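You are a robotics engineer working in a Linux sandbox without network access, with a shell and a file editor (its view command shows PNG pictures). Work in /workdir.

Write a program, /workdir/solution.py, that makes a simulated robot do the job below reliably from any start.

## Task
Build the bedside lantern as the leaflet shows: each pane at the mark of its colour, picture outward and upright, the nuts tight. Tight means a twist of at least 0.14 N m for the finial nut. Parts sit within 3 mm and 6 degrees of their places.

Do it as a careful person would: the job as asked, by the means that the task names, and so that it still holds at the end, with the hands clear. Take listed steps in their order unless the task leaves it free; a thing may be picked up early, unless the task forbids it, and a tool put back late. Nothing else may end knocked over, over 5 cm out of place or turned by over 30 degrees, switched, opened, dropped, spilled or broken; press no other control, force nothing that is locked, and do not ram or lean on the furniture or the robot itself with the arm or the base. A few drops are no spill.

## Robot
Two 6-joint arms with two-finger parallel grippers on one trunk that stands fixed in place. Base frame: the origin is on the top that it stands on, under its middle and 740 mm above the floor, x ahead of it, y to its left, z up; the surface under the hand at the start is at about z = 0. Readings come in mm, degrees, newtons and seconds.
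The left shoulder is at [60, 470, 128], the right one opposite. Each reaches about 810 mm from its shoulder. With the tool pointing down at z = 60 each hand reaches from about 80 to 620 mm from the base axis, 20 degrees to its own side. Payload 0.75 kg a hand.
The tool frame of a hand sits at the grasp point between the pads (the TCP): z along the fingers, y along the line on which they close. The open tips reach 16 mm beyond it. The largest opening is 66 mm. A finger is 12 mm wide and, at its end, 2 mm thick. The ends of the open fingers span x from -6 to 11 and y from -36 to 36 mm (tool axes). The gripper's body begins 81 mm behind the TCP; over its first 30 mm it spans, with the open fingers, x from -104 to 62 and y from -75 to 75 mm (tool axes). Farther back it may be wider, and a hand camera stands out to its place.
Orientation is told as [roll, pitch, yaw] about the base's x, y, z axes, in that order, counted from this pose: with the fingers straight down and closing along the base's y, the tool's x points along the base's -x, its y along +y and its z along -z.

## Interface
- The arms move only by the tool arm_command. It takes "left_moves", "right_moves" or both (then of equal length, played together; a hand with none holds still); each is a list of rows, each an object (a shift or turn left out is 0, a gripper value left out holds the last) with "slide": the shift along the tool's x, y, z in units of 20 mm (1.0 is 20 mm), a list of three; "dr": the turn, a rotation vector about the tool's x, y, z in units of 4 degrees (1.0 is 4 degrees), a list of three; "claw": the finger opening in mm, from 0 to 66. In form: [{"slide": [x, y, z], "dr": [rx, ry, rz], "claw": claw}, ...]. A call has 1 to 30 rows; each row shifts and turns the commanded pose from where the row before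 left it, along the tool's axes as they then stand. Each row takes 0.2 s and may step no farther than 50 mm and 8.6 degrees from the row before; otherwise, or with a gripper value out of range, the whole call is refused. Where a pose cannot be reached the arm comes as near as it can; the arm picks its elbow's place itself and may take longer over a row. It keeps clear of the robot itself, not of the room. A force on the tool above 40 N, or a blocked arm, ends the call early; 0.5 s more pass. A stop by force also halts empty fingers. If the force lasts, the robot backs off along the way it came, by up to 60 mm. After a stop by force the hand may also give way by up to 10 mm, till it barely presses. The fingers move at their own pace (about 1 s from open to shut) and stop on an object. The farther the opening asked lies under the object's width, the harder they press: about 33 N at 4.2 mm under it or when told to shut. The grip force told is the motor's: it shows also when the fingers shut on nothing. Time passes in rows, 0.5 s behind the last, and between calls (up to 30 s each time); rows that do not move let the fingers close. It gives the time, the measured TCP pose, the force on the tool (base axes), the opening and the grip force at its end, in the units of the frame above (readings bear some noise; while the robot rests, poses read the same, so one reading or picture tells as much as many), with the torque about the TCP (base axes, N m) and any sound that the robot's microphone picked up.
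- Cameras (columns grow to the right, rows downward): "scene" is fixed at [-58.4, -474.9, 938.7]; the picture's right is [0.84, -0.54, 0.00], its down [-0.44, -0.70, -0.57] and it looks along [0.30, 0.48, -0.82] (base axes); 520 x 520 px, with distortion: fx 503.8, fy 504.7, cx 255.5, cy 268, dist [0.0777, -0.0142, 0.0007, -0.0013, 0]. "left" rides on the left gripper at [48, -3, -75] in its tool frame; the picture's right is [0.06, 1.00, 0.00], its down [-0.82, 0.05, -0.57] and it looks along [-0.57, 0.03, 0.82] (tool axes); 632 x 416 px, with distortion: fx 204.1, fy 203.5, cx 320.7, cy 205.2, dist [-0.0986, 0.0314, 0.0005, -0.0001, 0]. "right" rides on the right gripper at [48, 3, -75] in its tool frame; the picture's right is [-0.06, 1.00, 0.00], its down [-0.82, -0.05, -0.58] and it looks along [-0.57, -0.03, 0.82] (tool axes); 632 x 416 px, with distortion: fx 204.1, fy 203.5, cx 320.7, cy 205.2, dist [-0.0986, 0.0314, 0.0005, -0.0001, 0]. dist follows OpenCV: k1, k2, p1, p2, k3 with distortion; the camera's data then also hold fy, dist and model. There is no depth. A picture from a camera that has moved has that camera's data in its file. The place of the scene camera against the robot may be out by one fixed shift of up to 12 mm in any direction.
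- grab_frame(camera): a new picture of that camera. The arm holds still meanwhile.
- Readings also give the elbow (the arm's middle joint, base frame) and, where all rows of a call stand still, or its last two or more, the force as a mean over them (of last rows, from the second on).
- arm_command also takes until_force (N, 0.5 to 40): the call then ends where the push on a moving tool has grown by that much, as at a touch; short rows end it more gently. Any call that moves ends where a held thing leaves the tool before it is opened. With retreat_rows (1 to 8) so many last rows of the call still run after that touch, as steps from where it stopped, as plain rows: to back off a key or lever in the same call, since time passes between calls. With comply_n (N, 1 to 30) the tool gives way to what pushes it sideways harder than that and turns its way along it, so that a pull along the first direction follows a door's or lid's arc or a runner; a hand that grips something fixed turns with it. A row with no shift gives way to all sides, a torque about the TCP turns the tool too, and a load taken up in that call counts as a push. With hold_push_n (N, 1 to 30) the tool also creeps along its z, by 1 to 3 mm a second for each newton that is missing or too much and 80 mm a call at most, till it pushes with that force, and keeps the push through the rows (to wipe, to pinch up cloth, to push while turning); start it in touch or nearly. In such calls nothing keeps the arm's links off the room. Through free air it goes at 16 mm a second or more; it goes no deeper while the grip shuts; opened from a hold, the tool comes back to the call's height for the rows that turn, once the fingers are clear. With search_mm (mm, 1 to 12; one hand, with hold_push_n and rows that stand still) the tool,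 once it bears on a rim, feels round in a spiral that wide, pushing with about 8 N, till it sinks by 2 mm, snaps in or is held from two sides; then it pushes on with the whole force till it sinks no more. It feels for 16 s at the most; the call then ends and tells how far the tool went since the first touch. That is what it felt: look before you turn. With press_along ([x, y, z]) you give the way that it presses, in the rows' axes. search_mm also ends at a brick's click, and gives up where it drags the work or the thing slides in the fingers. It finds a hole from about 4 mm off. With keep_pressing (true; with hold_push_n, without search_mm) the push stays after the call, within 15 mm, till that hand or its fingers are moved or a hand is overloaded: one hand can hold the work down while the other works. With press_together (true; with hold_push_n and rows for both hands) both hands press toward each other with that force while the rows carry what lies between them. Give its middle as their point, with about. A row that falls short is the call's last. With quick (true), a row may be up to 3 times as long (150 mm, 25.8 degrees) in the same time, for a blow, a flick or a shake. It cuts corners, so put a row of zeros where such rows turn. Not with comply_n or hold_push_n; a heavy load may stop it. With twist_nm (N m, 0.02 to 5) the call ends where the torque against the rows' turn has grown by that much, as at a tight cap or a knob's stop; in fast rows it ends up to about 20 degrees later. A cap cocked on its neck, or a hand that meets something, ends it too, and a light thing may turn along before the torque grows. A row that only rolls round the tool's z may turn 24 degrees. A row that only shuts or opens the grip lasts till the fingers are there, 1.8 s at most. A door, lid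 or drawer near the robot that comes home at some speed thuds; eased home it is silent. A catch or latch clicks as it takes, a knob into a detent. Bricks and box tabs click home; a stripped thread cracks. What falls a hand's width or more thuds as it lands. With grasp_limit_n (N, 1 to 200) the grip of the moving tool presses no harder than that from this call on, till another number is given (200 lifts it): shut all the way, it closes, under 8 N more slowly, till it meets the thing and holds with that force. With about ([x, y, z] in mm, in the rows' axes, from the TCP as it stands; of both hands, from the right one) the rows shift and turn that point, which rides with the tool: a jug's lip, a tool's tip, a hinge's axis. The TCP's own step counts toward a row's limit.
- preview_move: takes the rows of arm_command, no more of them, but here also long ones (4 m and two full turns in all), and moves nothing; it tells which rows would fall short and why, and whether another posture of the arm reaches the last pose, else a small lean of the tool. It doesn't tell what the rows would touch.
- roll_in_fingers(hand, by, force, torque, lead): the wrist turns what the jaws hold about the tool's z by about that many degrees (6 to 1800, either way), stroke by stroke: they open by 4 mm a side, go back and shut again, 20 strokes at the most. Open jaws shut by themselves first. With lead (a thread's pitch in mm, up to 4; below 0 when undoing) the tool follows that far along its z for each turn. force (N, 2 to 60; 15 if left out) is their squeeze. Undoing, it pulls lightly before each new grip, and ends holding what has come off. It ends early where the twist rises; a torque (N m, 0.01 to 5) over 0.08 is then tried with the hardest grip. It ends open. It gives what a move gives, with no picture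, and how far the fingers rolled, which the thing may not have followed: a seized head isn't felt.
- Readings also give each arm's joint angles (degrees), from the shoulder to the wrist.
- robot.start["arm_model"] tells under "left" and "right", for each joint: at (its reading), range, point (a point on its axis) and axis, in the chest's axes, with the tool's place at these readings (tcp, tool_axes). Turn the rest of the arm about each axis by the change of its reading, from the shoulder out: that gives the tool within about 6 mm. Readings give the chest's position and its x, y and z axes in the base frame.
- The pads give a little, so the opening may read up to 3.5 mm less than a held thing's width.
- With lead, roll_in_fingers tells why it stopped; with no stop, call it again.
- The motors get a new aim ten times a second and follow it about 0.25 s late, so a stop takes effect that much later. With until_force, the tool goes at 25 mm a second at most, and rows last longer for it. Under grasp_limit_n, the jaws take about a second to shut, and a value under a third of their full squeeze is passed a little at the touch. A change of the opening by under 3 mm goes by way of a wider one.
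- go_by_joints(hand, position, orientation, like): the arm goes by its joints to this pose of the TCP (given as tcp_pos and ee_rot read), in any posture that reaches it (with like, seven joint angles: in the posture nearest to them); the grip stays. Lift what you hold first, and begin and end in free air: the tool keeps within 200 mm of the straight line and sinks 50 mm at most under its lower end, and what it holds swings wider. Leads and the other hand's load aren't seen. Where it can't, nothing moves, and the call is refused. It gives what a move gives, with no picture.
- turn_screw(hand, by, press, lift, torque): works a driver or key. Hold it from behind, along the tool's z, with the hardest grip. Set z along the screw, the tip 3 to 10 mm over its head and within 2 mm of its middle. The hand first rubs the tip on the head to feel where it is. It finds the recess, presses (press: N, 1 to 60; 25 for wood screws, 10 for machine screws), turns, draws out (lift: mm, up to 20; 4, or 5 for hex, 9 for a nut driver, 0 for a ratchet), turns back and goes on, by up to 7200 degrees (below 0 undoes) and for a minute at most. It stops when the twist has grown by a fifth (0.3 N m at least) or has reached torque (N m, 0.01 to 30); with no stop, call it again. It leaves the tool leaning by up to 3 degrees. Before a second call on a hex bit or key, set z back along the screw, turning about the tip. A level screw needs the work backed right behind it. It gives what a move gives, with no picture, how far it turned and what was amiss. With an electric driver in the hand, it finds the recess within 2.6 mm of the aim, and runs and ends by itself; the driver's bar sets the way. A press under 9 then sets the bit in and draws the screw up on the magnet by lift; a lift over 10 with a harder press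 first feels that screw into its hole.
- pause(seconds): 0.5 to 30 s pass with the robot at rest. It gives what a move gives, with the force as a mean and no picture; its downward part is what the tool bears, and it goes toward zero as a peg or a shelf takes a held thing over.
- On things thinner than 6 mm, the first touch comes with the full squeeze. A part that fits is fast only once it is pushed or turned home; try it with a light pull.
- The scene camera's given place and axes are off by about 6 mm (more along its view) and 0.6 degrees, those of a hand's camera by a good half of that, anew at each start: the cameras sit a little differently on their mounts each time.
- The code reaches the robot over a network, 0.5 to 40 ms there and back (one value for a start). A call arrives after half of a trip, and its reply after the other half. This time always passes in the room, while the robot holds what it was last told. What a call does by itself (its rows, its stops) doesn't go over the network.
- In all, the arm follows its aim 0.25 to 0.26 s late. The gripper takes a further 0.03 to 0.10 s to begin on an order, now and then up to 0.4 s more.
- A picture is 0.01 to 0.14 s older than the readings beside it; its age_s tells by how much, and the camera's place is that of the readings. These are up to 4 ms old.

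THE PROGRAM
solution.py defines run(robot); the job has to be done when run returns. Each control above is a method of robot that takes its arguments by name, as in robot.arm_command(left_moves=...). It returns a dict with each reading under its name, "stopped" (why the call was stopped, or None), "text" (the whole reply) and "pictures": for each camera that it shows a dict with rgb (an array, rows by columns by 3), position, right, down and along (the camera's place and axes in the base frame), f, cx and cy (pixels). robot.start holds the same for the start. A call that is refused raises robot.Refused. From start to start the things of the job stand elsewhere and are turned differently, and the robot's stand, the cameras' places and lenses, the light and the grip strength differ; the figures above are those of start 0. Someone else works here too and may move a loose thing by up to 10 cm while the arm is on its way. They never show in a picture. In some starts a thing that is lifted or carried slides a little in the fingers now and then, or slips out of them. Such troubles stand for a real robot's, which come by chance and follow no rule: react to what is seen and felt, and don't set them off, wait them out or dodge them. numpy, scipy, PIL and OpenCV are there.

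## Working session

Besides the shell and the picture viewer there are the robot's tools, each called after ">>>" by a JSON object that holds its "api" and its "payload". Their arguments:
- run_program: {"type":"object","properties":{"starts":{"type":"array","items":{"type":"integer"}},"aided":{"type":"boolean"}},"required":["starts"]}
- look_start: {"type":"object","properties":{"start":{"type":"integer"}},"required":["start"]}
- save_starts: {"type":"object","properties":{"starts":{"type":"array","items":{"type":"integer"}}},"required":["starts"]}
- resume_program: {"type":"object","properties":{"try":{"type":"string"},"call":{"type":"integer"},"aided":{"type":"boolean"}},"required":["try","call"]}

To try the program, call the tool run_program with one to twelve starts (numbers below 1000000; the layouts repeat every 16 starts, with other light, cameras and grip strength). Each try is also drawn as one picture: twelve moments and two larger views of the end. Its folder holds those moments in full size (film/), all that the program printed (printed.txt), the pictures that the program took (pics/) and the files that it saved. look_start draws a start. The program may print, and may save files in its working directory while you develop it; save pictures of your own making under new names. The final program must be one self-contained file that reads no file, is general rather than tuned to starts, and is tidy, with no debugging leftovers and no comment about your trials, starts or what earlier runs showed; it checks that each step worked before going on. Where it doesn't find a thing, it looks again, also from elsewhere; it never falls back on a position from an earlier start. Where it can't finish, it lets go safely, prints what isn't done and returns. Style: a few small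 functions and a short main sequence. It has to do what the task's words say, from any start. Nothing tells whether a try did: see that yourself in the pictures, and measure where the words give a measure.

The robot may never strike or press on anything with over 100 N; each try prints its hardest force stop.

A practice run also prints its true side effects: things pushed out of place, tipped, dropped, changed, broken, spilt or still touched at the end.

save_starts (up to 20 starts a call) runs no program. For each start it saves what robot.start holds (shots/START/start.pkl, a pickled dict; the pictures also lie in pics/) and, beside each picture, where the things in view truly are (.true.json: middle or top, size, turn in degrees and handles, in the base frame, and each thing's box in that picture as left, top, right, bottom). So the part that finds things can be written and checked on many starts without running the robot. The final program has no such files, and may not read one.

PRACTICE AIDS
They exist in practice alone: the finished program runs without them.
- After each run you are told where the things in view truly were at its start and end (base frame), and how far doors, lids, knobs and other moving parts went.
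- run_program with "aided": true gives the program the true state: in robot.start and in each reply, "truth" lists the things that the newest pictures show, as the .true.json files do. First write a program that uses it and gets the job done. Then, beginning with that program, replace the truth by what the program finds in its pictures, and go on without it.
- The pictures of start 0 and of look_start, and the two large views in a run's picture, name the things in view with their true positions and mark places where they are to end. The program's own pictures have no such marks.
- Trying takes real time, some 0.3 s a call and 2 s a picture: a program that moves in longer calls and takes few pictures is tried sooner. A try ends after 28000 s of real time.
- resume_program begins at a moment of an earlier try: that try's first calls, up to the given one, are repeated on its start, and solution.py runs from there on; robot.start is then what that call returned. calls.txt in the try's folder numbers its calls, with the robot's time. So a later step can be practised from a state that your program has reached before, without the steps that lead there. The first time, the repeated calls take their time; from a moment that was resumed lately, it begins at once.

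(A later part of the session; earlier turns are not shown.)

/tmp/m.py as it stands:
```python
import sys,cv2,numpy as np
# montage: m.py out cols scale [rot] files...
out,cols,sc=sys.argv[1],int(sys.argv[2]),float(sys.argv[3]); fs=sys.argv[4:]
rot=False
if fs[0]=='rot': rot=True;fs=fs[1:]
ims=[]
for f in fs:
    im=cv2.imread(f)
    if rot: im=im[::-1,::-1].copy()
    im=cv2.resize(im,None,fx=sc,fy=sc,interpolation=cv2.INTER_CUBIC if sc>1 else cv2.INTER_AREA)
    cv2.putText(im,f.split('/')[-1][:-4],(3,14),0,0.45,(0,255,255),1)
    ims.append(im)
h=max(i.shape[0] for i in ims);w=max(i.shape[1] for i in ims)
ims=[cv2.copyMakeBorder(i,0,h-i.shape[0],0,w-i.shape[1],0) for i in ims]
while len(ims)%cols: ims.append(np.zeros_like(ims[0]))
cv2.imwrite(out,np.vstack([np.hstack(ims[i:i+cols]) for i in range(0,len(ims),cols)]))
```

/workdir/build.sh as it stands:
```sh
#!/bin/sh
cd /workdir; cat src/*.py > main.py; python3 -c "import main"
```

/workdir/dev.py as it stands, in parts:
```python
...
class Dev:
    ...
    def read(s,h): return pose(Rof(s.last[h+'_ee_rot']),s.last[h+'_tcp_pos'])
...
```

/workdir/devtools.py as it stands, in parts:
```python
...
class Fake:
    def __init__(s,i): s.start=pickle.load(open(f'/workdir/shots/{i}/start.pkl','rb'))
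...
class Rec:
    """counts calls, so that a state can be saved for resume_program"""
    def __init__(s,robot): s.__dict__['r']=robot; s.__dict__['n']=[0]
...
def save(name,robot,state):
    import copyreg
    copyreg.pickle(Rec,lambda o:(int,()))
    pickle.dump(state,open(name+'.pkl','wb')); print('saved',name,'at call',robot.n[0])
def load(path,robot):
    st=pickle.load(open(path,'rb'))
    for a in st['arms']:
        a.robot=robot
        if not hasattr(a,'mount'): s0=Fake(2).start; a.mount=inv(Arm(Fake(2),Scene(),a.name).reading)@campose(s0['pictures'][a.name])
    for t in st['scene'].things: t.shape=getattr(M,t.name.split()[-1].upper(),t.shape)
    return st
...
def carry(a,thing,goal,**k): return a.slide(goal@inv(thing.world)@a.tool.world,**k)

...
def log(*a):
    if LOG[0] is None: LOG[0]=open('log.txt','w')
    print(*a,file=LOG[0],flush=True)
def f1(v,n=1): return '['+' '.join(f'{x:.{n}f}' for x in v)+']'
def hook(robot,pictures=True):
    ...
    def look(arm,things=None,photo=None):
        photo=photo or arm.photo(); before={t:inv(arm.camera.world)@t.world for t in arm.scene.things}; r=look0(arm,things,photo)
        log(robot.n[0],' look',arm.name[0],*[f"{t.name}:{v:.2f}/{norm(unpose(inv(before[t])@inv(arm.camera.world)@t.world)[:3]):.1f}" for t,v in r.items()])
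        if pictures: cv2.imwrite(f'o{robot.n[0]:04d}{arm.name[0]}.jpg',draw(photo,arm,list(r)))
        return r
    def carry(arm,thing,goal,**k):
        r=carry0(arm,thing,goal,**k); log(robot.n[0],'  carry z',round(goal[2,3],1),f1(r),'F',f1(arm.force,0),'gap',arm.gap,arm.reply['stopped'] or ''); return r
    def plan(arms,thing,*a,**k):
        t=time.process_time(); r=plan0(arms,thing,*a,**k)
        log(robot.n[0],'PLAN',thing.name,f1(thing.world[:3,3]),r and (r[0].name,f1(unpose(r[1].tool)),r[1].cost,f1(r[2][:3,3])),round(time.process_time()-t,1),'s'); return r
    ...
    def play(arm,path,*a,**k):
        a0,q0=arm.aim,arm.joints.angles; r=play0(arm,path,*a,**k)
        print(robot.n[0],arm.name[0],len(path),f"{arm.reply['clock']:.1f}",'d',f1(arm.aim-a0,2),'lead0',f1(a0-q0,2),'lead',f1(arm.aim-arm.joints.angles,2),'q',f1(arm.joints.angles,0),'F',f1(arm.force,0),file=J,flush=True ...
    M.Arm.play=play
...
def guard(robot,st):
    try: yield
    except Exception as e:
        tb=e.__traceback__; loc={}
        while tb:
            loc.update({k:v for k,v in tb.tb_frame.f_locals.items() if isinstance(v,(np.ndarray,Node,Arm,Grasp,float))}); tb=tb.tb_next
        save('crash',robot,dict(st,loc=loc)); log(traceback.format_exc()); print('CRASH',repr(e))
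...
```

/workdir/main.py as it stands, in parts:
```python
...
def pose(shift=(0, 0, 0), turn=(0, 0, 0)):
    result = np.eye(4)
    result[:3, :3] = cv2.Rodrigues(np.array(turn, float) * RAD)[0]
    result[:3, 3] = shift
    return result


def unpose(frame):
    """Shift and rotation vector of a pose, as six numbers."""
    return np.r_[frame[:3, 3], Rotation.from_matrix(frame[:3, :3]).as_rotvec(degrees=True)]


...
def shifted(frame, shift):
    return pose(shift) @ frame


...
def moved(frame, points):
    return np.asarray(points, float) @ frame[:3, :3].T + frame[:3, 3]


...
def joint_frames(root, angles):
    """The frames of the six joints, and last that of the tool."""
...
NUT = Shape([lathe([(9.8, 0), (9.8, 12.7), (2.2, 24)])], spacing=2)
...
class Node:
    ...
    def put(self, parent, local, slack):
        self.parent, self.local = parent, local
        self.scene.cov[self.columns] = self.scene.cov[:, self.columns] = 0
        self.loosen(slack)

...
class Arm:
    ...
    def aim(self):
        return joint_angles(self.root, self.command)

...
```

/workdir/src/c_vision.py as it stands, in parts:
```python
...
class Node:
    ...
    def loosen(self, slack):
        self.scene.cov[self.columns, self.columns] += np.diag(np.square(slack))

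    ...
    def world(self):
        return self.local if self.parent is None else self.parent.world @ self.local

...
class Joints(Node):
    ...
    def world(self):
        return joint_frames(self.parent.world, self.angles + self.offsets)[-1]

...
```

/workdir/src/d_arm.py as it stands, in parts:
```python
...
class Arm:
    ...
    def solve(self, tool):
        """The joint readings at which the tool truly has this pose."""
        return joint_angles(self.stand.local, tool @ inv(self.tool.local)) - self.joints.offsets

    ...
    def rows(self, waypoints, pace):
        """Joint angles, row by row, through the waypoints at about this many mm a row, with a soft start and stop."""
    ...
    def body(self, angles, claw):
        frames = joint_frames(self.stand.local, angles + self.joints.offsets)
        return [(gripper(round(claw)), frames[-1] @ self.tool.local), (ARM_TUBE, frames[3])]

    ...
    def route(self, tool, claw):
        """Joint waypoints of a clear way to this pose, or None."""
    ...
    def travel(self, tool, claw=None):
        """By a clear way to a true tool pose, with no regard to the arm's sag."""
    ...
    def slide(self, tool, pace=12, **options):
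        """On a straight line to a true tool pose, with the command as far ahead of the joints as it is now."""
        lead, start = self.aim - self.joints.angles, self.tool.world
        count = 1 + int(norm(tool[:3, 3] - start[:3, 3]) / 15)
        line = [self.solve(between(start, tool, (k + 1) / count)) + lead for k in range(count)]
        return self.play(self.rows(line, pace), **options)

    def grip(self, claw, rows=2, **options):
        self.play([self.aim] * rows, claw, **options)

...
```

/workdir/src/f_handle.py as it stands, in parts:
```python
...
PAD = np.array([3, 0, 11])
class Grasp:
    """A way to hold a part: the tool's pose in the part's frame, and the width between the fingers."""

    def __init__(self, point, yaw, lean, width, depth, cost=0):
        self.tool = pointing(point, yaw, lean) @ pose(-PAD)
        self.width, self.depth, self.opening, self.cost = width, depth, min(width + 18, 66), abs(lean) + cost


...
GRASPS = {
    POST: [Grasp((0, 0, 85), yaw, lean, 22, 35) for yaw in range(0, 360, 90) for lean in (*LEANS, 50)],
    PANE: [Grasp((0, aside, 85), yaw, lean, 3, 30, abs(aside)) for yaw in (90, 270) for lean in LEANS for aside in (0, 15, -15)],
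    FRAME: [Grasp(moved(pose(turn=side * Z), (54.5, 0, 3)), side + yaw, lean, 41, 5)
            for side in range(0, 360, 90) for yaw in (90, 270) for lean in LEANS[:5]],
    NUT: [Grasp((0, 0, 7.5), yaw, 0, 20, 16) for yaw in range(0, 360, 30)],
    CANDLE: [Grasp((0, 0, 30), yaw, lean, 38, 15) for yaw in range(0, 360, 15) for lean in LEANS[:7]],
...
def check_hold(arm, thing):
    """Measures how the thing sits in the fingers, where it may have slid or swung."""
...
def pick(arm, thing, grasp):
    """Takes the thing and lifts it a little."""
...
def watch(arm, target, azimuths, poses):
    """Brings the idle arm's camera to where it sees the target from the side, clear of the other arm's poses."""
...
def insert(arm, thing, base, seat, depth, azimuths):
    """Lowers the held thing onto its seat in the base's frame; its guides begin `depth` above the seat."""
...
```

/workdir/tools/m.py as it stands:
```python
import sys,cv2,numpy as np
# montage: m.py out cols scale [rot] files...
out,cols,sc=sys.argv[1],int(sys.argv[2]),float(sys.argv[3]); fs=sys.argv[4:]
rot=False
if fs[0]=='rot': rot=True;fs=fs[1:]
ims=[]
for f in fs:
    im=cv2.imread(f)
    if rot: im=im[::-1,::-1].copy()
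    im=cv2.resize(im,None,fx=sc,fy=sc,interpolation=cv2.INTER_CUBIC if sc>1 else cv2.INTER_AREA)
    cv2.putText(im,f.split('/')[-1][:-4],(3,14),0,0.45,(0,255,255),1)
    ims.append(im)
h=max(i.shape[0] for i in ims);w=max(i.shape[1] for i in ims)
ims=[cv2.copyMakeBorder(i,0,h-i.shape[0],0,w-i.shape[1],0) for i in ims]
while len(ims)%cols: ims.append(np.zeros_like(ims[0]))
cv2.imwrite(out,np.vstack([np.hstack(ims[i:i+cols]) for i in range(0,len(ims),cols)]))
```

>>> {"api": "resume_program", "payload": {"try": "025_start2", "call": 450, "aided": true}}

```text
start 2: the program ran to its end; ended at 575 s after 42 calls; force stops 1, the hardest at 40 N; side effects: none; picture: runs/026_start2/film.png
truly, at the start (base frame, mm): lantern base middle [261.0, 15.0, 86.0], turned -180.0 degrees; battery candle middle [130.0, -212.0, 19.0], turned -87.0 degrees; corner post middle [225.0, 190.0, 69.0], turned -90.0 degrees; corner post middle [225.0, 256.0, 69.0], turned -90.0 degrees; corner post middle [225.0, 322.0, 69.0], turned -90.0 degrees; corner post middle [225.0, 388.0, 69.0], turned -90.0 degrees; lantern pane middle [443.0, 355.0, 67.0], turned -90.0 degrees; lantern pane middle [325.0, 220.0, 67.0], turned -90.0 degrees; lantern pane middle [323.0, 355.0, 67.0], turned -90.0 degrees; lantern pane middle [443.0, 220.0, 67.0], turned -90.0 degrees; top frame middle [410.0, -155.0, 25.0], turned -90.0 degrees; lantern roof middle [399.0, -357.0, 28.0], turned -93.0 degrees; finial nut middle [229.0, -255.0, 21.0], turned -77.0 degrees; finial nut middle [297.0, -249.0, 21.0], turned -168.0 degrees; finial nut middle [411.0, -285.0, 21.0], turned 90.0 degrees; finial nut middle [469.0, -285.0, 21.0], turned 90.0 degrees
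truly, at the end (base frame, mm): lantern base middle [261.0, 9.0, 86.0], turned -179.0 degrees; battery candle middle [130.0, -212.0, 19.0], turned -87.0 degrees; corner post middle [205.0, 63.0, 87.0], turned -89.0 degrees; corner post middle [317.0, -45.0, 87.0], turned 179.0 degrees; corner post middle [207.0, -47.0, 87.0], turned -88.0 degrees; corner post middle [315.0, 65.0, 87.0], turned -87.0 degrees; lantern pane middle [442.0, 355.0, 66.0], turned -90.0 degrees; lantern pane middle [206.0, 8.0, 89.0], turned -89.0 degrees; lantern pane middle [262.0, -46.0, 89.0], turned 1.0 degrees; lantern pane middle [473.0, 59.0, 11.0], turned 89.0 degrees; top frame middle [261.0, 9.0, 151.0], turned -179.0 degrees; lantern roof middle [399.0, -358.0, 28.0], turned -92.0 degrees; finial nut middle [229.0, -255.0, 21.0], turned -77.0 degrees; finial nut middle [207.0, -47.0, 171.0], turned 44.0 degrees; finial nut middle [411.0, -285.0, 21.0], turned 90.0 degrees; finial nut middle [469.0, -285.0, 21.0], turned 90.0 degrees
saved hover at call 474
saved on at call 486
```

```bash
cd /workdir/runs/026_start2 && cat log.txt | grep -vE "^(left_|right_(j|e)|chest)" | cut -c1-260; cat joints.txt | head -14 | cut -c1-20,100-220
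```

```text
450 PLAN nut [298.2 -250.2 9.0] ('right', '[1.5 2.6 18.5 -90.0 155.9 0.0]', 0, '[207.5 -42.2 163.4]') 0.0 s
452  look r base:0.87/0.7 nut:0.94/0.4 nut:0.85/0.5 nut:0.84/0.6 nut:0.96/0.7
455  look r nut:0.79/0.1
460  look r nut:0.88/0.3
460 CHECK_HOLD r t 470.9 gap 18.5 [297.0 -253.5 62.5] [3.9 0.2 14.3 -88.1 152.9 -2.8]
460 PICK r t 470.9 gap 18.5 [297.0 -253.5 62.5] [3.9 0.2 14.3 -88.1 152.9 -2.8]
462  look r nut:0.88/0.4
462 CHECK_HOLD r t 474.6 gap 18.5 [213.2 -43.8 209.5] [3.9 0.1 14.9 -89.7 155.3 -1.9]
463 WATCH l t 480.4 gap 65.8 [86.2 103.9 313.7] True
464  look r frame:0.55/1.2 base:0.68/1.7 nut:0.86/0.1
465  look l base:0.51/1.0 frame:0.79/1.0 nut:0.19/0.9
466   carry z 185.4 [-0.8 0.6 -2.5 -0.6 0.2 0.0] F [3 7 3] gap 18.5 
467   carry z 177.4 [0.2 -0.2 -3.9 -0.5 -0.4 0.1] F [4 11 2] gap 18.5 
468  look r frame:0.69/0.2 base:0.65/0.5 nut:0.91/0.0
469  look l base:0.52/0.3 frame:0.79/0.3 nut:0.33/0.4
470   carry z 171.3 [0.2 0.9 -0.2 0.5 -0.0 -0.2] F [4 10 2] gap 18.5 
471   carry z 167.3 [0.1 -0.4 1.5 0.1 0.1 -0.3] F [3 9 2] gap 18.5 
472  look r frame:0.91/0.3 base:0.66/0.2 nut:0.81/0.1
473  look l base:0.51/0.1 frame:0.81/0.1 nut:0.27/0.1
474   carry z 165.3 [-0.8 0.1 3.2 0.3 0.2 -0.1] F [3 6 1] gap 18.5 
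475   carry z 162.3 [-0.5 -0.2 3.8 0.3 0.4 0.3] F [0 2 3] gap 18.5 
476  look r frame:0.90/0.1 base:0.62/0.1 nut:0.88/0.0
477  look l base:0.41/0.1 frame:0.81/0.1 nut:0.26/0.1
478   carry z 160.3 [-1.2 -0.6 2.9 0.3 0.5 0.1] F [0 2 5] gap 18.5 
479  look r frame:0.91/0.1 base:0.85/0.2 nut:0.80/0.0
480  look l base:0.47/0.1 frame:0.84/0.1 nut:0.33/0.1
481   carry z 158.3 [-1.2 -0.6 4.9 0.4 0.6 0.1] F [0 5 12] gap 18.5 
482  look r frame:0.91/0.0 base:0.86/0.1 nut:0.84/0.0
483  look l base:0.55/0.0 frame:0.87/0.1 nut:0.28/0.0
484   carry z 157.3 [-1.2 -0.5 5.8 0.5 0.7 0.2] F [2 5 16] gap 18.5 
485  look r frame:0.90/0.0 base:0.84/0.1 nut:0.81/0.0
486  look l base:0.47/0.1 frame:0.87/0.1 nut:0.33/0.1
clock: 557.8
right_tcp_pos: [196.9, -36.5, 183.2]
right_contact_force: [-1.8, -3.2, -2.5]
right_mean force: [-1.82, -4.71, -3.43]
right_moment: [0.05, 0.04, 0.02]
right_finger_gap: 66.1
right_grip_force: 0.2
stops so far: 1, the hardest at 40 N
fingers rolled: 99.0
strokes: 4
488  look r frame:0.75/1.2 nut:0.41/4.0
489  look l base:0.38/0.0 frame:0.26/0.0 nut:0.32/0.3
nut [-5.7 1.3 5.7 0.8 -3.2 -79.7] tool [-4.1 1.9 17.3 30.8 175.3 -3.2]
clock: 575.2
right_tcp_pos: [185.2, -32.1, 179.4]
right_contact_force: [1.0, 3.8, 2.6]
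right_mean force: [1.58, 3.85, 2.33]
right_moment: [-0.19, 0.02, 0.05]
right_finger_gap: 0.0
right_grip_force: 0.3
stops so far: 1, the hardest at 40 N
fingers rolled: 0.0
strokes: 0
stopped: the grip shut on nothing
491  look r frame:0.24/0.3 base:0.36/0.5
492  look l base:0.27/0.1 frame:0.41/0.1 nut:0.25/0.0
nut [-5.6 1.3 5.7 0.8 -3.2 -79.7] tool [-14.2 -7.2 13.6 -52.0 172.1 -4.6]
451 r 11 463.1 d [-2lead [0.23 -1.14 0.37 -0.58 -0.65 0.39] q [41 11 107 5 62 58] F [5 5 -1]
453 r 3 464.4 d [0.146 -0.15 0.25 -1.05 -0.79 0.94] q [41 11 110 5 57 58] F [2 2 2]
454 r 3 465.5 d [0.250 0.44 -0.03 -0.87 -0.55 1.02] q [41 13 111 5 54 59] F [1 0 3]
456 r 3 466.7 d [-0.38 0.45 -0.13 -0.63 -0.24 0.76] q [41 16 112 5 50 59] F [-0 0 3]
457 r 2 467.6 d [-0..21 0.39 -0.04 -0.49 -0.39 0.40] q [41 17 113 5 49 59] F [1 0 2]
458 r 4 469.4 d [0.08 0.40 -0.17 -0.39 -0.22 0.32] q [41 17 113 5 49 59] F [1 0 6]
459 r 5 470.9 d [-0.[0.16 -0.76 -0.85 -0.44 0.10 0.33] q [41 13 110 5 58 59] F [0 1 -5]
461 r 13 474.6 d [26 [0.27 -0.36 -0.11 -0.28 -0.41 0.34] q [67 30 56 9 95 67] F [2 4 3]
463 l 22 480.4 d [-1d [2.92 4.42 1.06 -4.60 -4.74 0.13] q [-114 -8 105 68 67 -90] F [-1 -1 2]
466 r 2 481.6 d [1.60.47 -0.85 0.08 -0.75 -0.48 0.54] q [69 30 58 6 92 69] F [3 7 3]
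467 r 1 482.3 d [0.2.46 -1.33 0.05 -0.73 -0.63 0.61] q [69 30 60 6 90 69] F [4 11 2]
470 r 1 483.2 d [-0..33 -1.22 -0.12 -0.30 -0.22 0.31] q [69 30 61 5 88 69] F [4 10 2]
471 r 1 483.9 d [-0.0.30 -1.05 -0.09 -0.31 -0.33 0.02] q [69 30 62 6 88 69] F [3 9 2]
474 r 1 484.9 d [-0.0.22 -0.79 0.10 -0.25 -0.42 -0.14] q [69 30 62 6 88 69] F [3 6 1]
```

View /workdir/runs/026_start2/film.png

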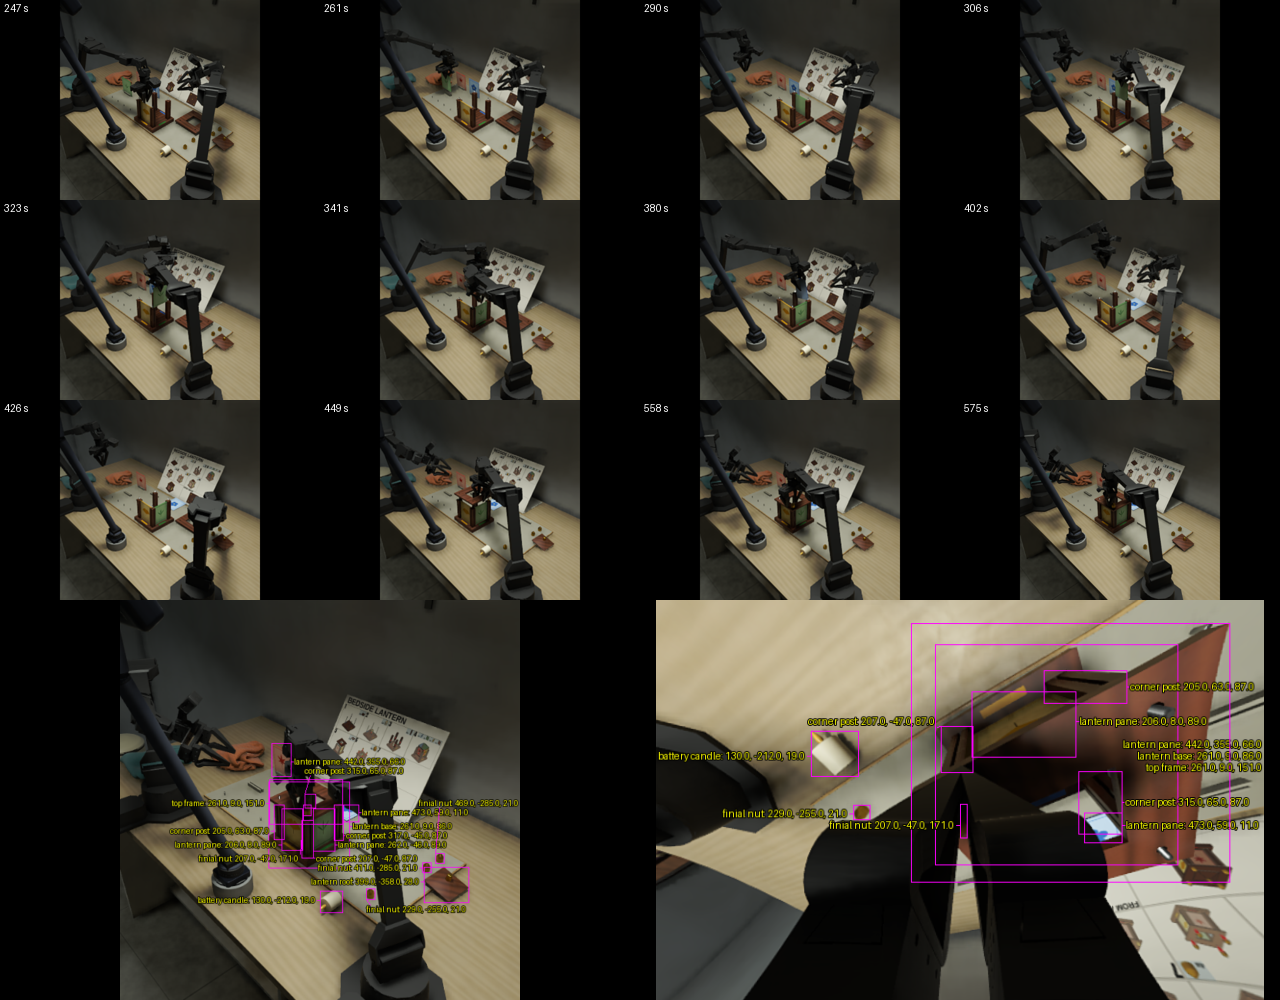

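```bash
cd /workdir && python3 - <<'E'
s=open('devtools.py').read()
s=s.replace("""'F',f1(arm.force,0),file=J,flush=True); return r""","""'F',f1(arm.force,0),'M',f1(arm.reply[arm.name+'_moment'],2),'gap',arm.gap,arm.reply[arm.name+'_grip_force'],*[l for l in arm.reply['text'].split('\\n') if not l.startswith(('left_','right_','clock','chest'))],file=J,flush=True); return r""")
open('devtools.py','w').write(s)
s=open('src/f_handle.py').read()
s=s.replace("def __init__(self, point, yaw, lean, width, depth, cost=0):","def __init__(self, point, yaw, lean, width, depth, cost=0, pad=PAD):").replace("@ pose(-PAD)","@ pose(-pad)")
s=s.replace("yaw, 0, 20, 16)","yaw, 0, 19, 16, pad=9.5 * Z)").replace("Grasp((0, 0, 7.5)","Grasp((0, 0, 9)")
open('src/f_handle.py','w').write(s)
E
./build.sh; cat > solution.py <<'E'
import sys; sys.path.insert(0,'/workdir')
from devtools import *
def roll(arm,by,**k):
    q=arm.aim; n=math.ceil(abs(by)/20)
    return arm.play([q+np.eye(6)[5]*by*(i+1)/n for i in range(n)],**k)
def run(robot):
  robot=Rec(robot); robot.n[0]=450; st=load('/workdir/runs/025_start2/frame.pkl',robot); L,R=st['arms']; W=st['W']; sc=st['scene']; base=W['base'][0]; hook(robot)
  with guard(robot,st):
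    base.loosen((2,2,.1,.1,.1,1))
    nut=min(W['nut'],key=lambda t:norm(t.world[:2,3]-(297,-249)))
    seat=min((pose(turn=90*k*Z)@pose((55,55,154)) for k in range(4)),key=lambda s:norm((base.world@s)[:2,3]-(207,-41)))
    arm,grasp,goal=M.plan([R],nut,[base.world@seat@pose(turn=30*j*Z) for j in range(12)],GRASPS[NUT],35)
    M.pick(arm,nut,grasp)
    seat=min((seat@pose(turn=10*j*Z) for j in range(36)),key=lambda s:abs(R.solve(base.world@s@inv(nut.local))[5]+120))
    above=lambda h: base.world@shifted(seat,h*Z)
    arm.travel(above(35)@inv(nut.local)); M.check_hold(arm,nut)
    M.watch(L,above(5)[:3,3],(-45,-60,-90,-120),[above(h)@inv(nut.local) for h in (0,35)])
    def obs():
        for v in (R,L): M.look(v,[base,W['frame'][0],nut])
        log('  nut',f1(unpose(inv(base.world@seat)@nut.world)),'tool',f1(moved(inv(base.world@seat),R.tool.world[:3,3])),'base',f1(unpose(base.world)))
    obs()
    for h in (22,14,8,4,2):
        M.carry(arm,nut,above(h))
        if h in (14,4): obs()
    for h in (-1,-3,-4):
        M.carry(arm,nut,above(h))
    obs()
    for i in range(4):
        roll(R,60); obs()
    save('on',robot,dict(st,nut=nut,seat=seat))
E
```

```text
(no output)
```

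>>> {"api": "resume_program", "payload": {"try": "025_start2", "call": 450, "aided": true}}

```text
start 2: the program ran to its end; ended at 495 s after 41 calls; force stops 0; side effects: lantern nut2 is still touched; picture: runs/027_start2/film.png
truly, at the start (base frame, mm): lantern base middle [261.0, 15.0, 86.0], turned -180.0 degrees; battery candle middle [130.0, -212.0, 19.0], turned -87.0 degrees; corner post middle [225.0, 190.0, 69.0], turned -90.0 degrees; corner post middle [225.0, 256.0, 69.0], turned -90.0 degrees; corner post middle [225.0, 322.0, 69.0], turned -90.0 degrees; corner post middle [225.0, 388.0, 69.0], turned -90.0 degrees; lantern pane middle [443.0, 355.0, 67.0], turned -90.0 degrees; lantern pane middle [325.0, 220.0, 67.0], turned -90.0 degrees; lantern pane middle [323.0, 355.0, 67.0], turned -90.0 degrees; lantern pane middle [443.0, 220.0, 67.0], turned -90.0 degrees; top frame middle [410.0, -155.0, 25.0], turned -90.0 degrees; lantern roof middle [399.0, -357.0, 28.0], turned -93.0 degrees; finial nut middle [229.0, -255.0, 21.0], turned -77.0 degrees; finial nut middle [297.0, -249.0, 21.0], turned -168.0 degrees; finial nut middle [411.0, -285.0, 21.0], turned 90.0 degrees; finial nut middle [469.0, -285.0, 21.0], turned 90.0 degrees
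truly, at the end (base frame, mm): lantern base middle [262.0, 15.0, 86.0], turned 179.0 degrees; battery candle middle [130.0, -212.0, 19.0], turned -87.0 degrees; corner post middle [208.0, 70.0, 87.0], turned -91.0 degrees; corner post middle [317.0, -41.0, 87.0], turned 177.0 degrees; corner post middle [207.0, -40.0, 87.0], turned -90.0 degrees; corner post middle [318.0, 69.0, 87.0], turned -89.0 degrees; lantern pane middle [442.0, 355.0, 66.0], turned -90.0 degrees; lantern pane middle [208.0, 15.0, 89.0], turned -91.0 degrees; lantern pane middle [262.0, -41.0, 89.0], turned -1.0 degrees; lantern pane middle [473.0, 59.0, 11.0], turned 89.0 degrees; top frame middle [262.0, 15.0, 151.0], turned 180.0 degrees; lantern roof middle [399.0, -358.0, 28.0], turned -93.0 degrees; finial nut middle [229.0, -255.0, 21.0], turned -77.0 degrees; finial nut middle [207.0, -40.0, 171.0], turned 155.0 degrees; finial nut middle [411.0, -285.0, 21.0], turned 90.0 degrees; finial nut middle [469.0, -285.0, 21.0], turned 90.0 degrees
saved on at call 491
```

```bash
cd /workdir/runs/027_start2 && sed -n '/WATCH/,$p' log.txt | cut -c1-160; sed -n '9p' joints.txt; tail -8 joints.txt | sed 's/lead0 \[[^]]*\]//'; python3 ../../tools/m.py /tmp/m.png 2 0.6 o0478r.jpg o0479l.jpg o0490r.jpg o0491l.jpg
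```

```text
463 WATCH l t 483.2 gap 65.8 [86.9 106.7 314.4] True
464  look r frame:0.89/1.3 base:0.59/1.0 nut:0.79/0.1
465  look l base:0.72/0.2 frame:0.88/0.3 nut:0.65/0.4
  nut [-0.9 -2.3 31.9 5.2 -2.1 -0.6] tool [-1.5 -3.9 48.0] base [263.2 14.3 9.2 -0.2 0.3 -90.4]
466   carry z 185.4 [1.0 -0.6 -0.6 0.4 -0.3 -0.1] F [4 10 2] gap 17.9 
467   carry z 177.4 [-0.7 -0.4 -0.5 -0.2 0.0 0.0] F [4 9 2] gap 17.9 
468  look r frame:0.88/0.2 base:0.35/0.1 nut:0.84/0.1
469  look l base:0.67/0.1 frame:0.88/0.1 nut:0.65/0.0
  nut [-1.0 -0.6 13.7 -0.2 0.3 -0.1] tool [-0.9 -0.6 29.8] base [263.3 14.3 9.2 -0.2 0.3 -90.4]
470   carry z 171.4 [0.2 -0.3 3.1 -0.2 0.0 -0.1] F [3 7 1] gap 17.9 
471   carry z 167.4 [-0.1 0.6 -0.8 -0.0 0.1 -0.1] F [4 8 3] gap 17.9 
472  look r frame:0.83/0.1 base:0.65/0.1 nut:0.67/0.0
473  look l base:0.59/0.1 frame:0.85/0.0 nut:0.36/0.1
  nut [-0.4 0.7 2.9 -0.1 0.2 -0.1] tool [-0.3 0.6 19.1] base [263.3 14.3 9.2 -0.2 0.3 -90.4]
474   carry z 165.4 [0.1 0.4 1.1 -0.2 0.1 -0.1] F [2 6 1] gap 17.9 
475   carry z 162.4 [0.8 0.8 1.3 -0.0 -0.1 0.3] F [3 7 2] gap 17.9 
476   carry z 160.4 [0.2 -0.6 2.5 -0.1 -0.6 0.0] F [1 4 2] gap 17.9 
477   carry z 159.4 [0.1 0.2 1.4 -0.0 -0.3 0.1] F [1 4 6] gap 17.9 
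478  look r frame:0.75/0.3 base:0.54/0.2 nut:0.59/0.0
479  look l base:0.58/0.1 frame:0.89/0.1 nut:0.30/0.1
  nut [-0.0 0.3 -2.7 -0.1 -0.2 0.1] tool [-0.1 0.3 13.4] base [263.3 14.2 9.2 -0.2 0.2 -90.5]
481  look r frame:0.91/0.5 base:0.71/0.2 nut:0.63/0.0
482  look l base:0.72/0.1 frame:0.87/0.1 nut:0.54/0.1
  nut [-0.2 0.0 -2.5 0.3 0.1 -59.7] tool [-0.2 -0.1 13.6] base [263.2 14.3 9.2 -0.1 0.2 -90.5]
484  look r frame:0.88/0.9 base:0.72/1.1 nut:0.69/0.0
485  look l base:0.75/0.1 frame:0.89/0.1 nut:0.67/0.1
  nut [-0.1 0.2 -2.6 0.9 0.1 -119.7] tool [-0.3 0.1 13.5] base [263.2 13.9 9.2 -0.1 0.2 -90.5]
487  look r frame:0.79/0.2 base:0.83/0.3 nut:0.53/0.0
488  look l base:0.76/0.1 frame:0.88/0.1 nut:0.48/0.1
  nut [0.3 0.1 -2.9 1.6 -0.2 -179.8] tool [-0.0 0.1 13.2] base [263.2 13.8 9.2 -0.1 0.1 -90.6]
490  look r frame:0.74/0.6 base:0.78/0.6 nut:0.51/0.0
491  look l base:0.68/0.1 frame:0.91/0.1 nut:0.58/0.1
  nut [0.1 -0.2 -3.0 -1.2 0.3 120.1] tool [-0.1 0.0 13.0] base [263.2 13.7 9.2 -0.1 0.1 -90.6]
463 l 22 483.2 d [-19.99 5.76 -5.94 2.15 17.26 -11.14] lead0 [0.13 0.58 -0.62 -0.86 -0.36 0.34] lead [2.89 4.46 1.39 -4.13 -4.87 -0.44] q [-114 -8 105 67 67 -90] F [0 0 2] M [0.09 0.02 0.21] gap 65.8 0.0 left joints allow a turn about the tool's z of: [260.0, -80.0] stops so far: 1, the hardest at 40 N
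474 r 1 487.9 d [-0.10 0.13 -0.01 0.21 -0.18 -0.21]  lead [0.13 -0.80 -0.06 0.10 -0.40 -0.31] q [70 29 63 5 86 -120] F [2 6 1] M [-0.22 0.01 0.05] gap 17.9 27.9 right joints allow a turn about the tool's z of: [290.0, -50.0] stops so far: 1, the hardest at 40 N
475 r 1 488.6 d [-0.12 0.17 0.53 0.19 -0.62 -0.23]  lead [0.03 -0.63 -0.05 0.00 -0.46 -0.06] q [70 29 64 5 86 -121] F [3 7 2] M [-0.21 0.03 0.03] gap 17.9 29.2 right joints allow a turn about the tool's z of: [290.0, -50.0] stops so far: 1, the hardest at 40 N
476 r 1 489.4 d [-0.09 0.19 0.35 -0.10 -0.42 0.25]  lead [0.29 -0.45 0.15 -0.48 -0.49 0.26] q [69 29 64 6 85 -121] F [1 4 2] M [-0.15 0.06 0.05] gap 17.9 28.9 right joints allow a turn about the tool's z of: [290.0, -50.0] stops so far: 1, the hardest at 40 N
477 r 1 490.1 d [0.26 0.20 0.37 -0.48 -0.21 0.32]  lead [0.38 -0.28 0.16 -0.72 -0.51 0.44] q [70 29 64 5 85 -120] F [1 4 6] M [-0.33 0.11 0.06] gap 17.9 28.9 right joints allow a turn about the tool's z of: [290.0, -50.0] stops so far: 1, the hardest at 40 N
480 r 3 491.3 d [0.00 -0.00 0.00 -0.00 0.00 60.00]  lead [0.21 -0.15 -0.07 -0.35 -0.36 0.55] q [70 29 65 5 85 -61] F [-0 -0 3] M [0.11 -0.22 -0.01] gap 17.9 29.6 right joints allow a turn about the tool's z of: [230.0, -110.0] stops so far: 1, the hardest at 40 N
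483 r 3 492.6 d [0.00 0.00 0.00 -0.00 0.00 60.00]  lead [0.12 -0.16 -0.08 -0.29 -0.37 0.38] q [70 29 65 5 85 -0] F [1 1 1] M [-0.02 -0.14 0.00] gap 17.6 28.8 right joints allow a turn about the tool's z of: [170.0, -170.0] stops so far: 1, the hardest at 40 N
486 r 3 493.9 d [0.00 0.00 0.00 0.00 0.00 60.00]  lead [0.06 -0.16 -0.10 -0.27 -0.32 0.32] q [70 29 65 5 85 60] F [-1 0 -0] M [-0.20 -0.11 0.03] gap 17.6 28.8 right joints allow a turn about the tool's z of: [110.0, -230.0] stops so far: 1, the hardest at 40 N
489 r 3 495.2 d [0.00 0.00 0.00 -0.00 0.00 60.00]  lead [0.06 -0.23 -0.02 -0.26 -0.36 0.39] q [70 29 65 5 85 120] F [0 1 0] M [-0.14 -0.07 0.04] gap 17.6 29.0 right joints allow a turn about the tool's z of: [50.0, -290.0] stops so far: 1, the hardest at 40 N
```

View /tmp/m.png

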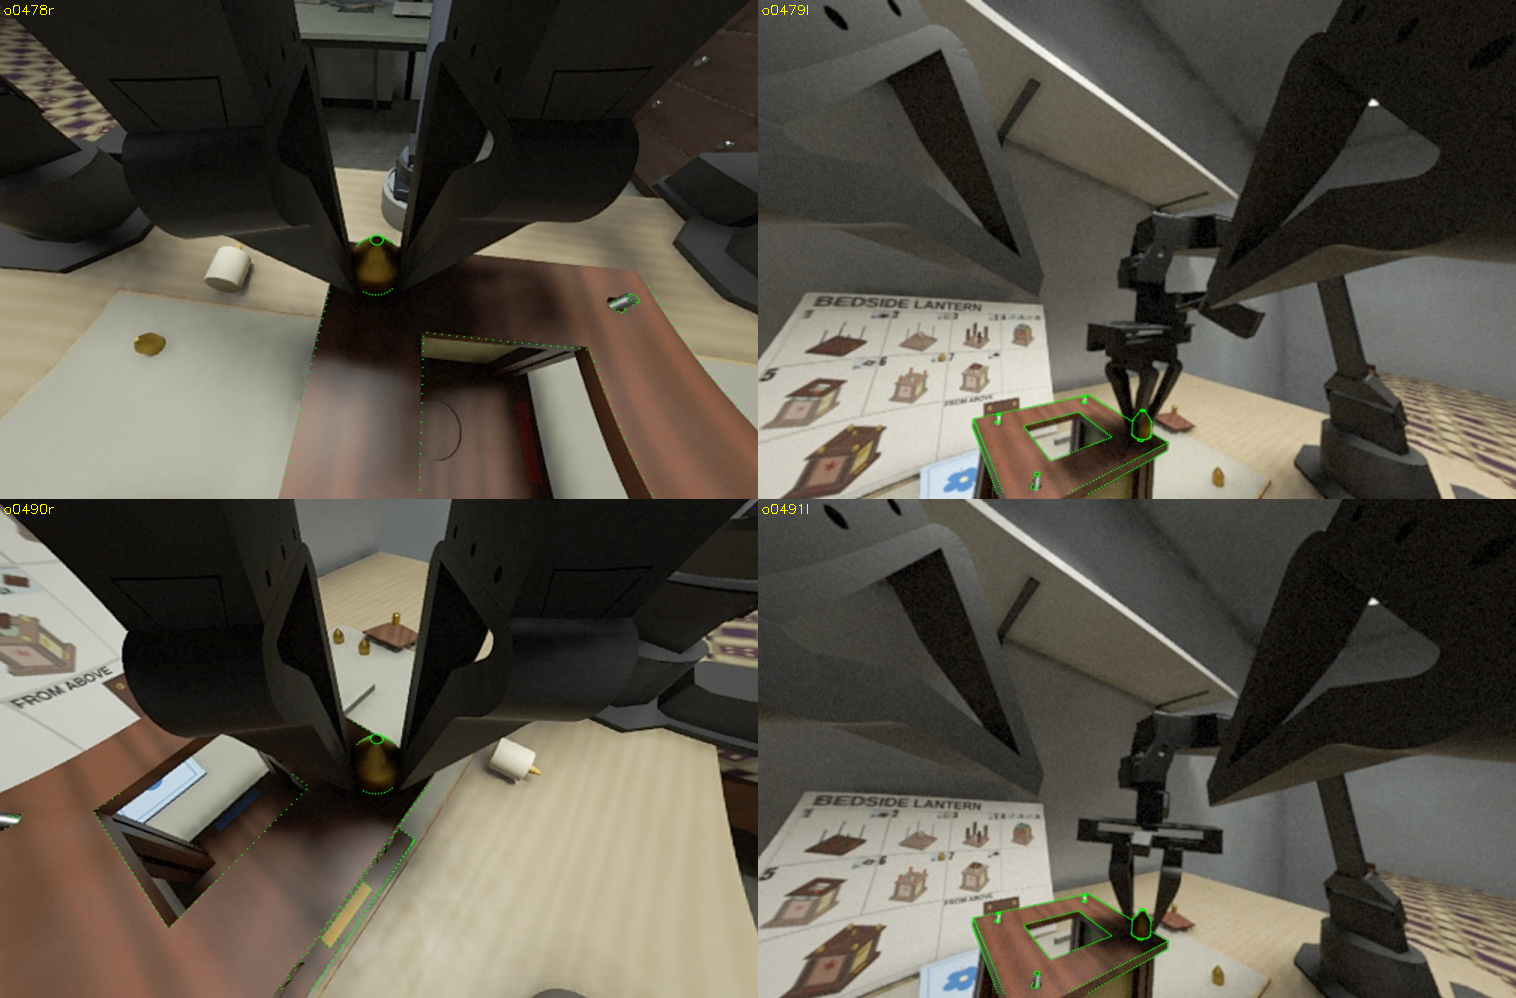

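```bash
cd /workdir && cat > solution.py <<'E'
import sys; sys.path.insert(0,'/workdir')
from devtools import *
def run(robot):
  robot=Rec(robot); robot.n[0]=450; st=load('/workdir/runs/025_start2/frame.pkl',robot); L,R=st['arms']; W=st['W']; sc=st['scene']; base=W['base'][0]; hook(robot)
  with guard(robot,st):
    R.travel(R.home)
    goal=np.array([-111.1,-3.6,106.4,63,62.1,-90.4]); T=L.body(goal,66)[0][1]
    way=L.route(T,66); print(L.joints.angles,way)
    path=L.rows(way,35); cmd=L.command; rows=[]
    for q in path:
        g=joint_frames(L.root,q)[-1]; s=unpose(inv(cmd)@g); cmd=g; rows.append({"slide": list(s[:3] / 20), "dr": list(s[3:] / 4), "claw": 66})
    print(robot.preview_move(left_moves=rows)['text'])
    for q in path:
        L.play([q]); print(f1(q,0),f1(L.aim-L.joints.angles),f1(L.reading[:3,3],0),[l for l in L.reply['text'].split('\n') if 'reach' in l or 'clear' in l])
    print(json.dumps([j['range'] for j in Fake(2).start['arm_model']['left']['joints']]) if 'joints' in Fake(2).start['arm_model']['left'] else Fake(2).start['arm_model']['left'])
E
```

```text
(no output)
```

>>> {"api": "resume_program", "payload": {"try": "025_start2", "call": 450, "aided": true}}

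```text
start 2: the program ran to its end; ended at 466 s after 6 calls; force stops 0; side effects: none; picture: runs/028_start2/film.png
truly, at the start (base frame, mm): lantern base middle [261.0, 15.0, 86.0], turned -180.0 degrees; battery candle middle [130.0, -212.0, 19.0], turned -87.0 degrees; corner post middle [225.0, 190.0, 69.0], turned -90.0 degrees; corner post middle [225.0, 256.0, 69.0], turned -90.0 degrees; corner post middle [225.0, 322.0, 69.0], turned -90.0 degrees; corner post middle [225.0, 388.0, 69.0], turned -90.0 degrees; lantern pane middle [443.0, 355.0, 67.0], turned -90.0 degrees; lantern pane middle [325.0, 220.0, 67.0], turned -90.0 degrees; lantern pane middle [323.0, 355.0, 67.0], turned -90.0 degrees; lantern pane middle [443.0, 220.0, 67.0], turned -90.0 degrees; top frame middle [410.0, -155.0, 25.0], turned -90.0 degrees; lantern roof middle [399.0, -357.0, 28.0], turned -93.0 degrees; finial nut middle [229.0, -255.0, 21.0], turned -77.0 degrees; finial nut middle [297.0, -249.0, 21.0], turned -168.0 degrees; finial nut middle [411.0, -285.0, 21.0], turned 90.0 degrees; finial nut middle [469.0, -285.0, 21.0], turned 90.0 degrees
truly, at the end (base frame, mm): lantern base middle [263.0, 15.0, 86.0], turned 179.0 degrees; battery candle middle [130.0, -212.0, 19.0], turned -87.0 degrees; corner post middle [210.0, 72.0, 87.0], turned -91.0 degrees; corner post middle [317.0, -41.0, 87.0], turned 176.0 degrees; corner post middle [207.0, -39.0, 87.0], turned -90.0 degrees; corner post middle [319.0, 69.0, 87.0], turned -90.0 degrees; lantern pane middle [442.0, 355.0, 66.0], turned -90.0 degrees; lantern pane middle [209.0, 16.0, 89.0], turned -91.0 degrees; lantern pane middle [262.0, -40.0, 89.0], turned -1.0 degrees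; lantern pane middle [473.0, 59.0, 11.0], turned 89.0 degrees; top frame middle [263.0, 16.0, 151.0], turned 179.0 degrees; lantern roof middle [399.0, -358.0, 28.0], turned -93.0 degrees; finial nut middle [229.0, -255.0, 21.0], turned -77.0 degrees; finial nut middle [297.0, -249.0, 21.0], turned -168.0 degrees; finial nut middle [411.0, -285.0, 21.0], turned 90.0 degrees; finial nut middle [469.0, -285.0, 21.0], turned 90.0 degrees
[-91.13  -9.97 113.38  61.64  45.57 -79.39] [array([-91.13,  -9.97, 113.38,  61.64,  45.57, -79.39]), array([-111.1,   -3.6,  106.4,   63. ,   62.1,  -90.4]), array([-111.1,   -3.6,  106.4,   63. ,   62.1,  -90.4])]
every row is in reach
[-94 -9 112 62 48 -81] [1.8 5.4 1.4 -2.9 -3.0 -0.7] [166 119 310] []
[-101 -7 110 62 54 -85] [2.3 4.9 0.8 -3.7 -3.5 -0.4] [133 110 308] []
[-108 -5 108 63 59 -89] [2.7 4.4 0.7 -4.4 -4.1 -0.1] [100 105 308] []
[-111 -4 106 63 62 -90] [3.0 4.2 0.7 -4.6 -4.5 0.0] [82 104 310] []
{'at': [49.65, 3.1, 0.0, 78.09, -0.01, 99.57, 49.4], 'range': [[-175.0, 175.0], [-104.0, 70.0], [0.0, 0.0], [2.0, 178.0], [-175.0, 175.0], [-105.0, 126.0], [-175.0, 175.0]], 'point': [[60.0, 470.0, -48.0], [60.0, 470.0, 0.0], [60.0, 470.0, 0.0], [109.0, 412.3, 296.4], [236.9, 261.7, 327.0], [300.9, 186.4, 342.4], [300.0, 187.4, 237.6]], 'axis': [[0.0, 0.0, -1.0], [0.7622, 0.6474, 0.0], [0.0, 0.0, 0.0], [0.7622, 0.6474, 0.0], [-0.6397, 0.7532, -0.1533], [0.7621, 0.6474, 0.0002], [0.0083, -0.0102, 0.9999]], 'slides': [False, False, False, False, False, False, False], 'tcp': [299.3, 188.4, 142.6], 'tool_axes': [[-1.0, 0.0037, 0.0076], [0.0037, 0.9999, 0.0101], [-0.0076, 0.0102, -0.9999]]}
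```

```bash
cd /workdir && python3 - <<'E'
s=open('devtools.py').read()
s=s.replace("if not l.startswith(('left_','right_','clock','chest'))","if not l.startswith(('left_','right_','clock','chest','left joints','right joints','stops so far'))")
open('devtools.py','w').write(s)
E
cat > solution.py <<'E'
import sys; sys.path.insert(0,'/workdir')
from devtools import *
def roll(arm,by,step=20,**k):
    q=arm.aim; n=math.ceil(abs(by)/step)
    return arm.play([q+np.eye(6)[5]*by*(i+1)/n for i in range(n)],**k)
def run(robot):
  robot=Rec(robot); robot.n[0]=450; st=load('/workdir/runs/025_start2/frame.pkl',robot); L,R=st['arms']; W=st['W']; sc=st['scene']; base=W['base'][0]; hook(robot)
  with guard(robot,st):
    base.loosen((2,2,.1,.1,.1,1))
    nut=min(W['nut'],key=lambda t:norm(t.world[:2,3]-(297,-249)))
    seat=min((pose(turn=90*k*Z)@pose((55,55,154)) for k in range(4)),key=lambda s:norm((base.world@s)[:2,3]-(207,-41)))
    arm,grasp,goal=M.plan([R],nut,[base.world@seat@pose(turn=30*j*Z) for j in range(12)],GRASPS[NUT],35)
    M.pick(arm,nut,grasp)
    seat=min((seat@pose(turn=10*j*Z) for j in range(36)),key=lambda s:abs(R.solve(base.world@s@inv(nut.local))[5]+150))
    above=lambda h: base.world@shifted(seat,h*Z)
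    arm.travel(above(35)@inv(nut.local)); M.check_hold(arm,nut)
    M.watch(L,above(5)[:3,3],(-45,-60,-90,-120),[above(h)@inv(nut.local) for h in (0,35)])
    def obs():
        for v in (R,L): M.look(v,[base,W['frame'][0],nut])
        log('  nut',f1(unpose(inv(base.world@seat)@nut.world)),'tool',f1(moved(inv(base.world@seat),R.tool.world[:3,3])),'base',f1(unpose(base.world)))
    obs()
    for h in (22,14,8,4,2):
        M.carry(arm,nut,above(h))
        if h in (14,4): obs()
    for h in (-1,-3,-4):
        M.carry(arm,nut,above(h))
    obs()
    done=0
    for stroke in range(10):
        for i in range(6):
            roll(R,50)
            if abs(R.aim[5]-R.joints.angles[5])>1.2 or 'sound' in R.reply['text']: done+=1
            if done>1: break
        obs()
        R.grip(32,3); nut.put(base,inv(base.world)@nut.world,(.3,.3,1,1,1,1)); obs()
        if done: break
        roll(R,-300); obs()
        T=R.tool.world; T=shifted(T,(above(0)[:3,3]-moved(T,18*Z))*(1,1,0)); R.slide(T)
        R.grip(0,3); nut.put(R.tool,inv(R.tool.world)@nut.world,(.5,.5,.5,1,1,1))
    save('on',robot,dict(st,nut=nut,seat=seat))
E
```

```text
(no output)
```

>>> {"api": "resume_program", "payload": {"try": "025_start2", "call": 450, "aided": true}}

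```text
start 2: the program ran to its end; ended at 632 s after 190 calls; force stops 0; side effects: none; picture: runs/029_start2/film.png
truly, at the start (base frame, mm): lantern base middle [261.0, 15.0, 86.0], turned -180.0 degrees; battery candle middle [130.0, -212.0, 19.0], turned -87.0 degrees; corner post middle [225.0, 190.0, 69.0], turned -90.0 degrees; corner post middle [225.0, 256.0, 69.0], turned -90.0 degrees; corner post middle [225.0, 322.0, 69.0], turned -90.0 degrees; corner post middle [225.0, 388.0, 69.0], turned -90.0 degrees; lantern pane middle [443.0, 355.0, 67.0], turned -90.0 degrees; lantern pane middle [325.0, 220.0, 67.0], turned -90.0 degrees; lantern pane middle [323.0, 355.0, 67.0], turned -90.0 degrees; lantern pane middle [443.0, 220.0, 67.0], turned -90.0 degrees; top frame middle [410.0, -155.0, 25.0], turned -90.0 degrees; lantern roof middle [399.0, -357.0, 28.0], turned -93.0 degrees; finial nut middle [229.0, -255.0, 21.0], turned -77.0 degrees; finial nut middle [297.0, -249.0, 21.0], turned -168.0 degrees; finial nut middle [411.0, -285.0, 21.0], turned 90.0 degrees; finial nut middle [469.0, -285.0, 21.0], turned 90.0 degrees
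truly, at the end (base frame, mm): lantern base middle [243.0, -5.0, 86.0], turned -174.0 degrees; battery candle middle [130.0, -212.0, 19.0], turned -87.0 degrees; corner post middle [182.0, 44.0, 87.0], turned -84.0 degrees; corner post middle [304.0, -53.0, 87.0], turned -175.0 degrees; corner post middle [194.0, -66.0, 87.0], turned -84.0 degrees; corner post middle [292.0, 56.0, 87.0], turned -84.0 degrees; lantern pane middle [442.0, 355.0, 66.0], turned -90.0 degrees; lantern pane middle [187.0, -11.0, 89.0], turned -84.0 degrees; lantern pane middle [248.0, -59.0, 89.0], turned 6.0 degrees; lantern pane middle [473.0, 59.0, 11.0], turned 89.0 degrees; top frame middle [242.0, -4.0, 151.0], turned -174.0 degrees; lantern roof middle [399.0, -358.0, 28.0], turned -92.0 degrees; finial nut middle [229.0, -255.0, 21.0], turned -77.0 degrees; finial nut middle [194.0, -65.0, 170.0], turned -90.0 degrees; finial nut middle [411.0, -285.0, 21.0], turned 90.0 degrees; finial nut middle [469.0, -285.0, 21.0], turned 90.0 degrees
saved on at call 640
```

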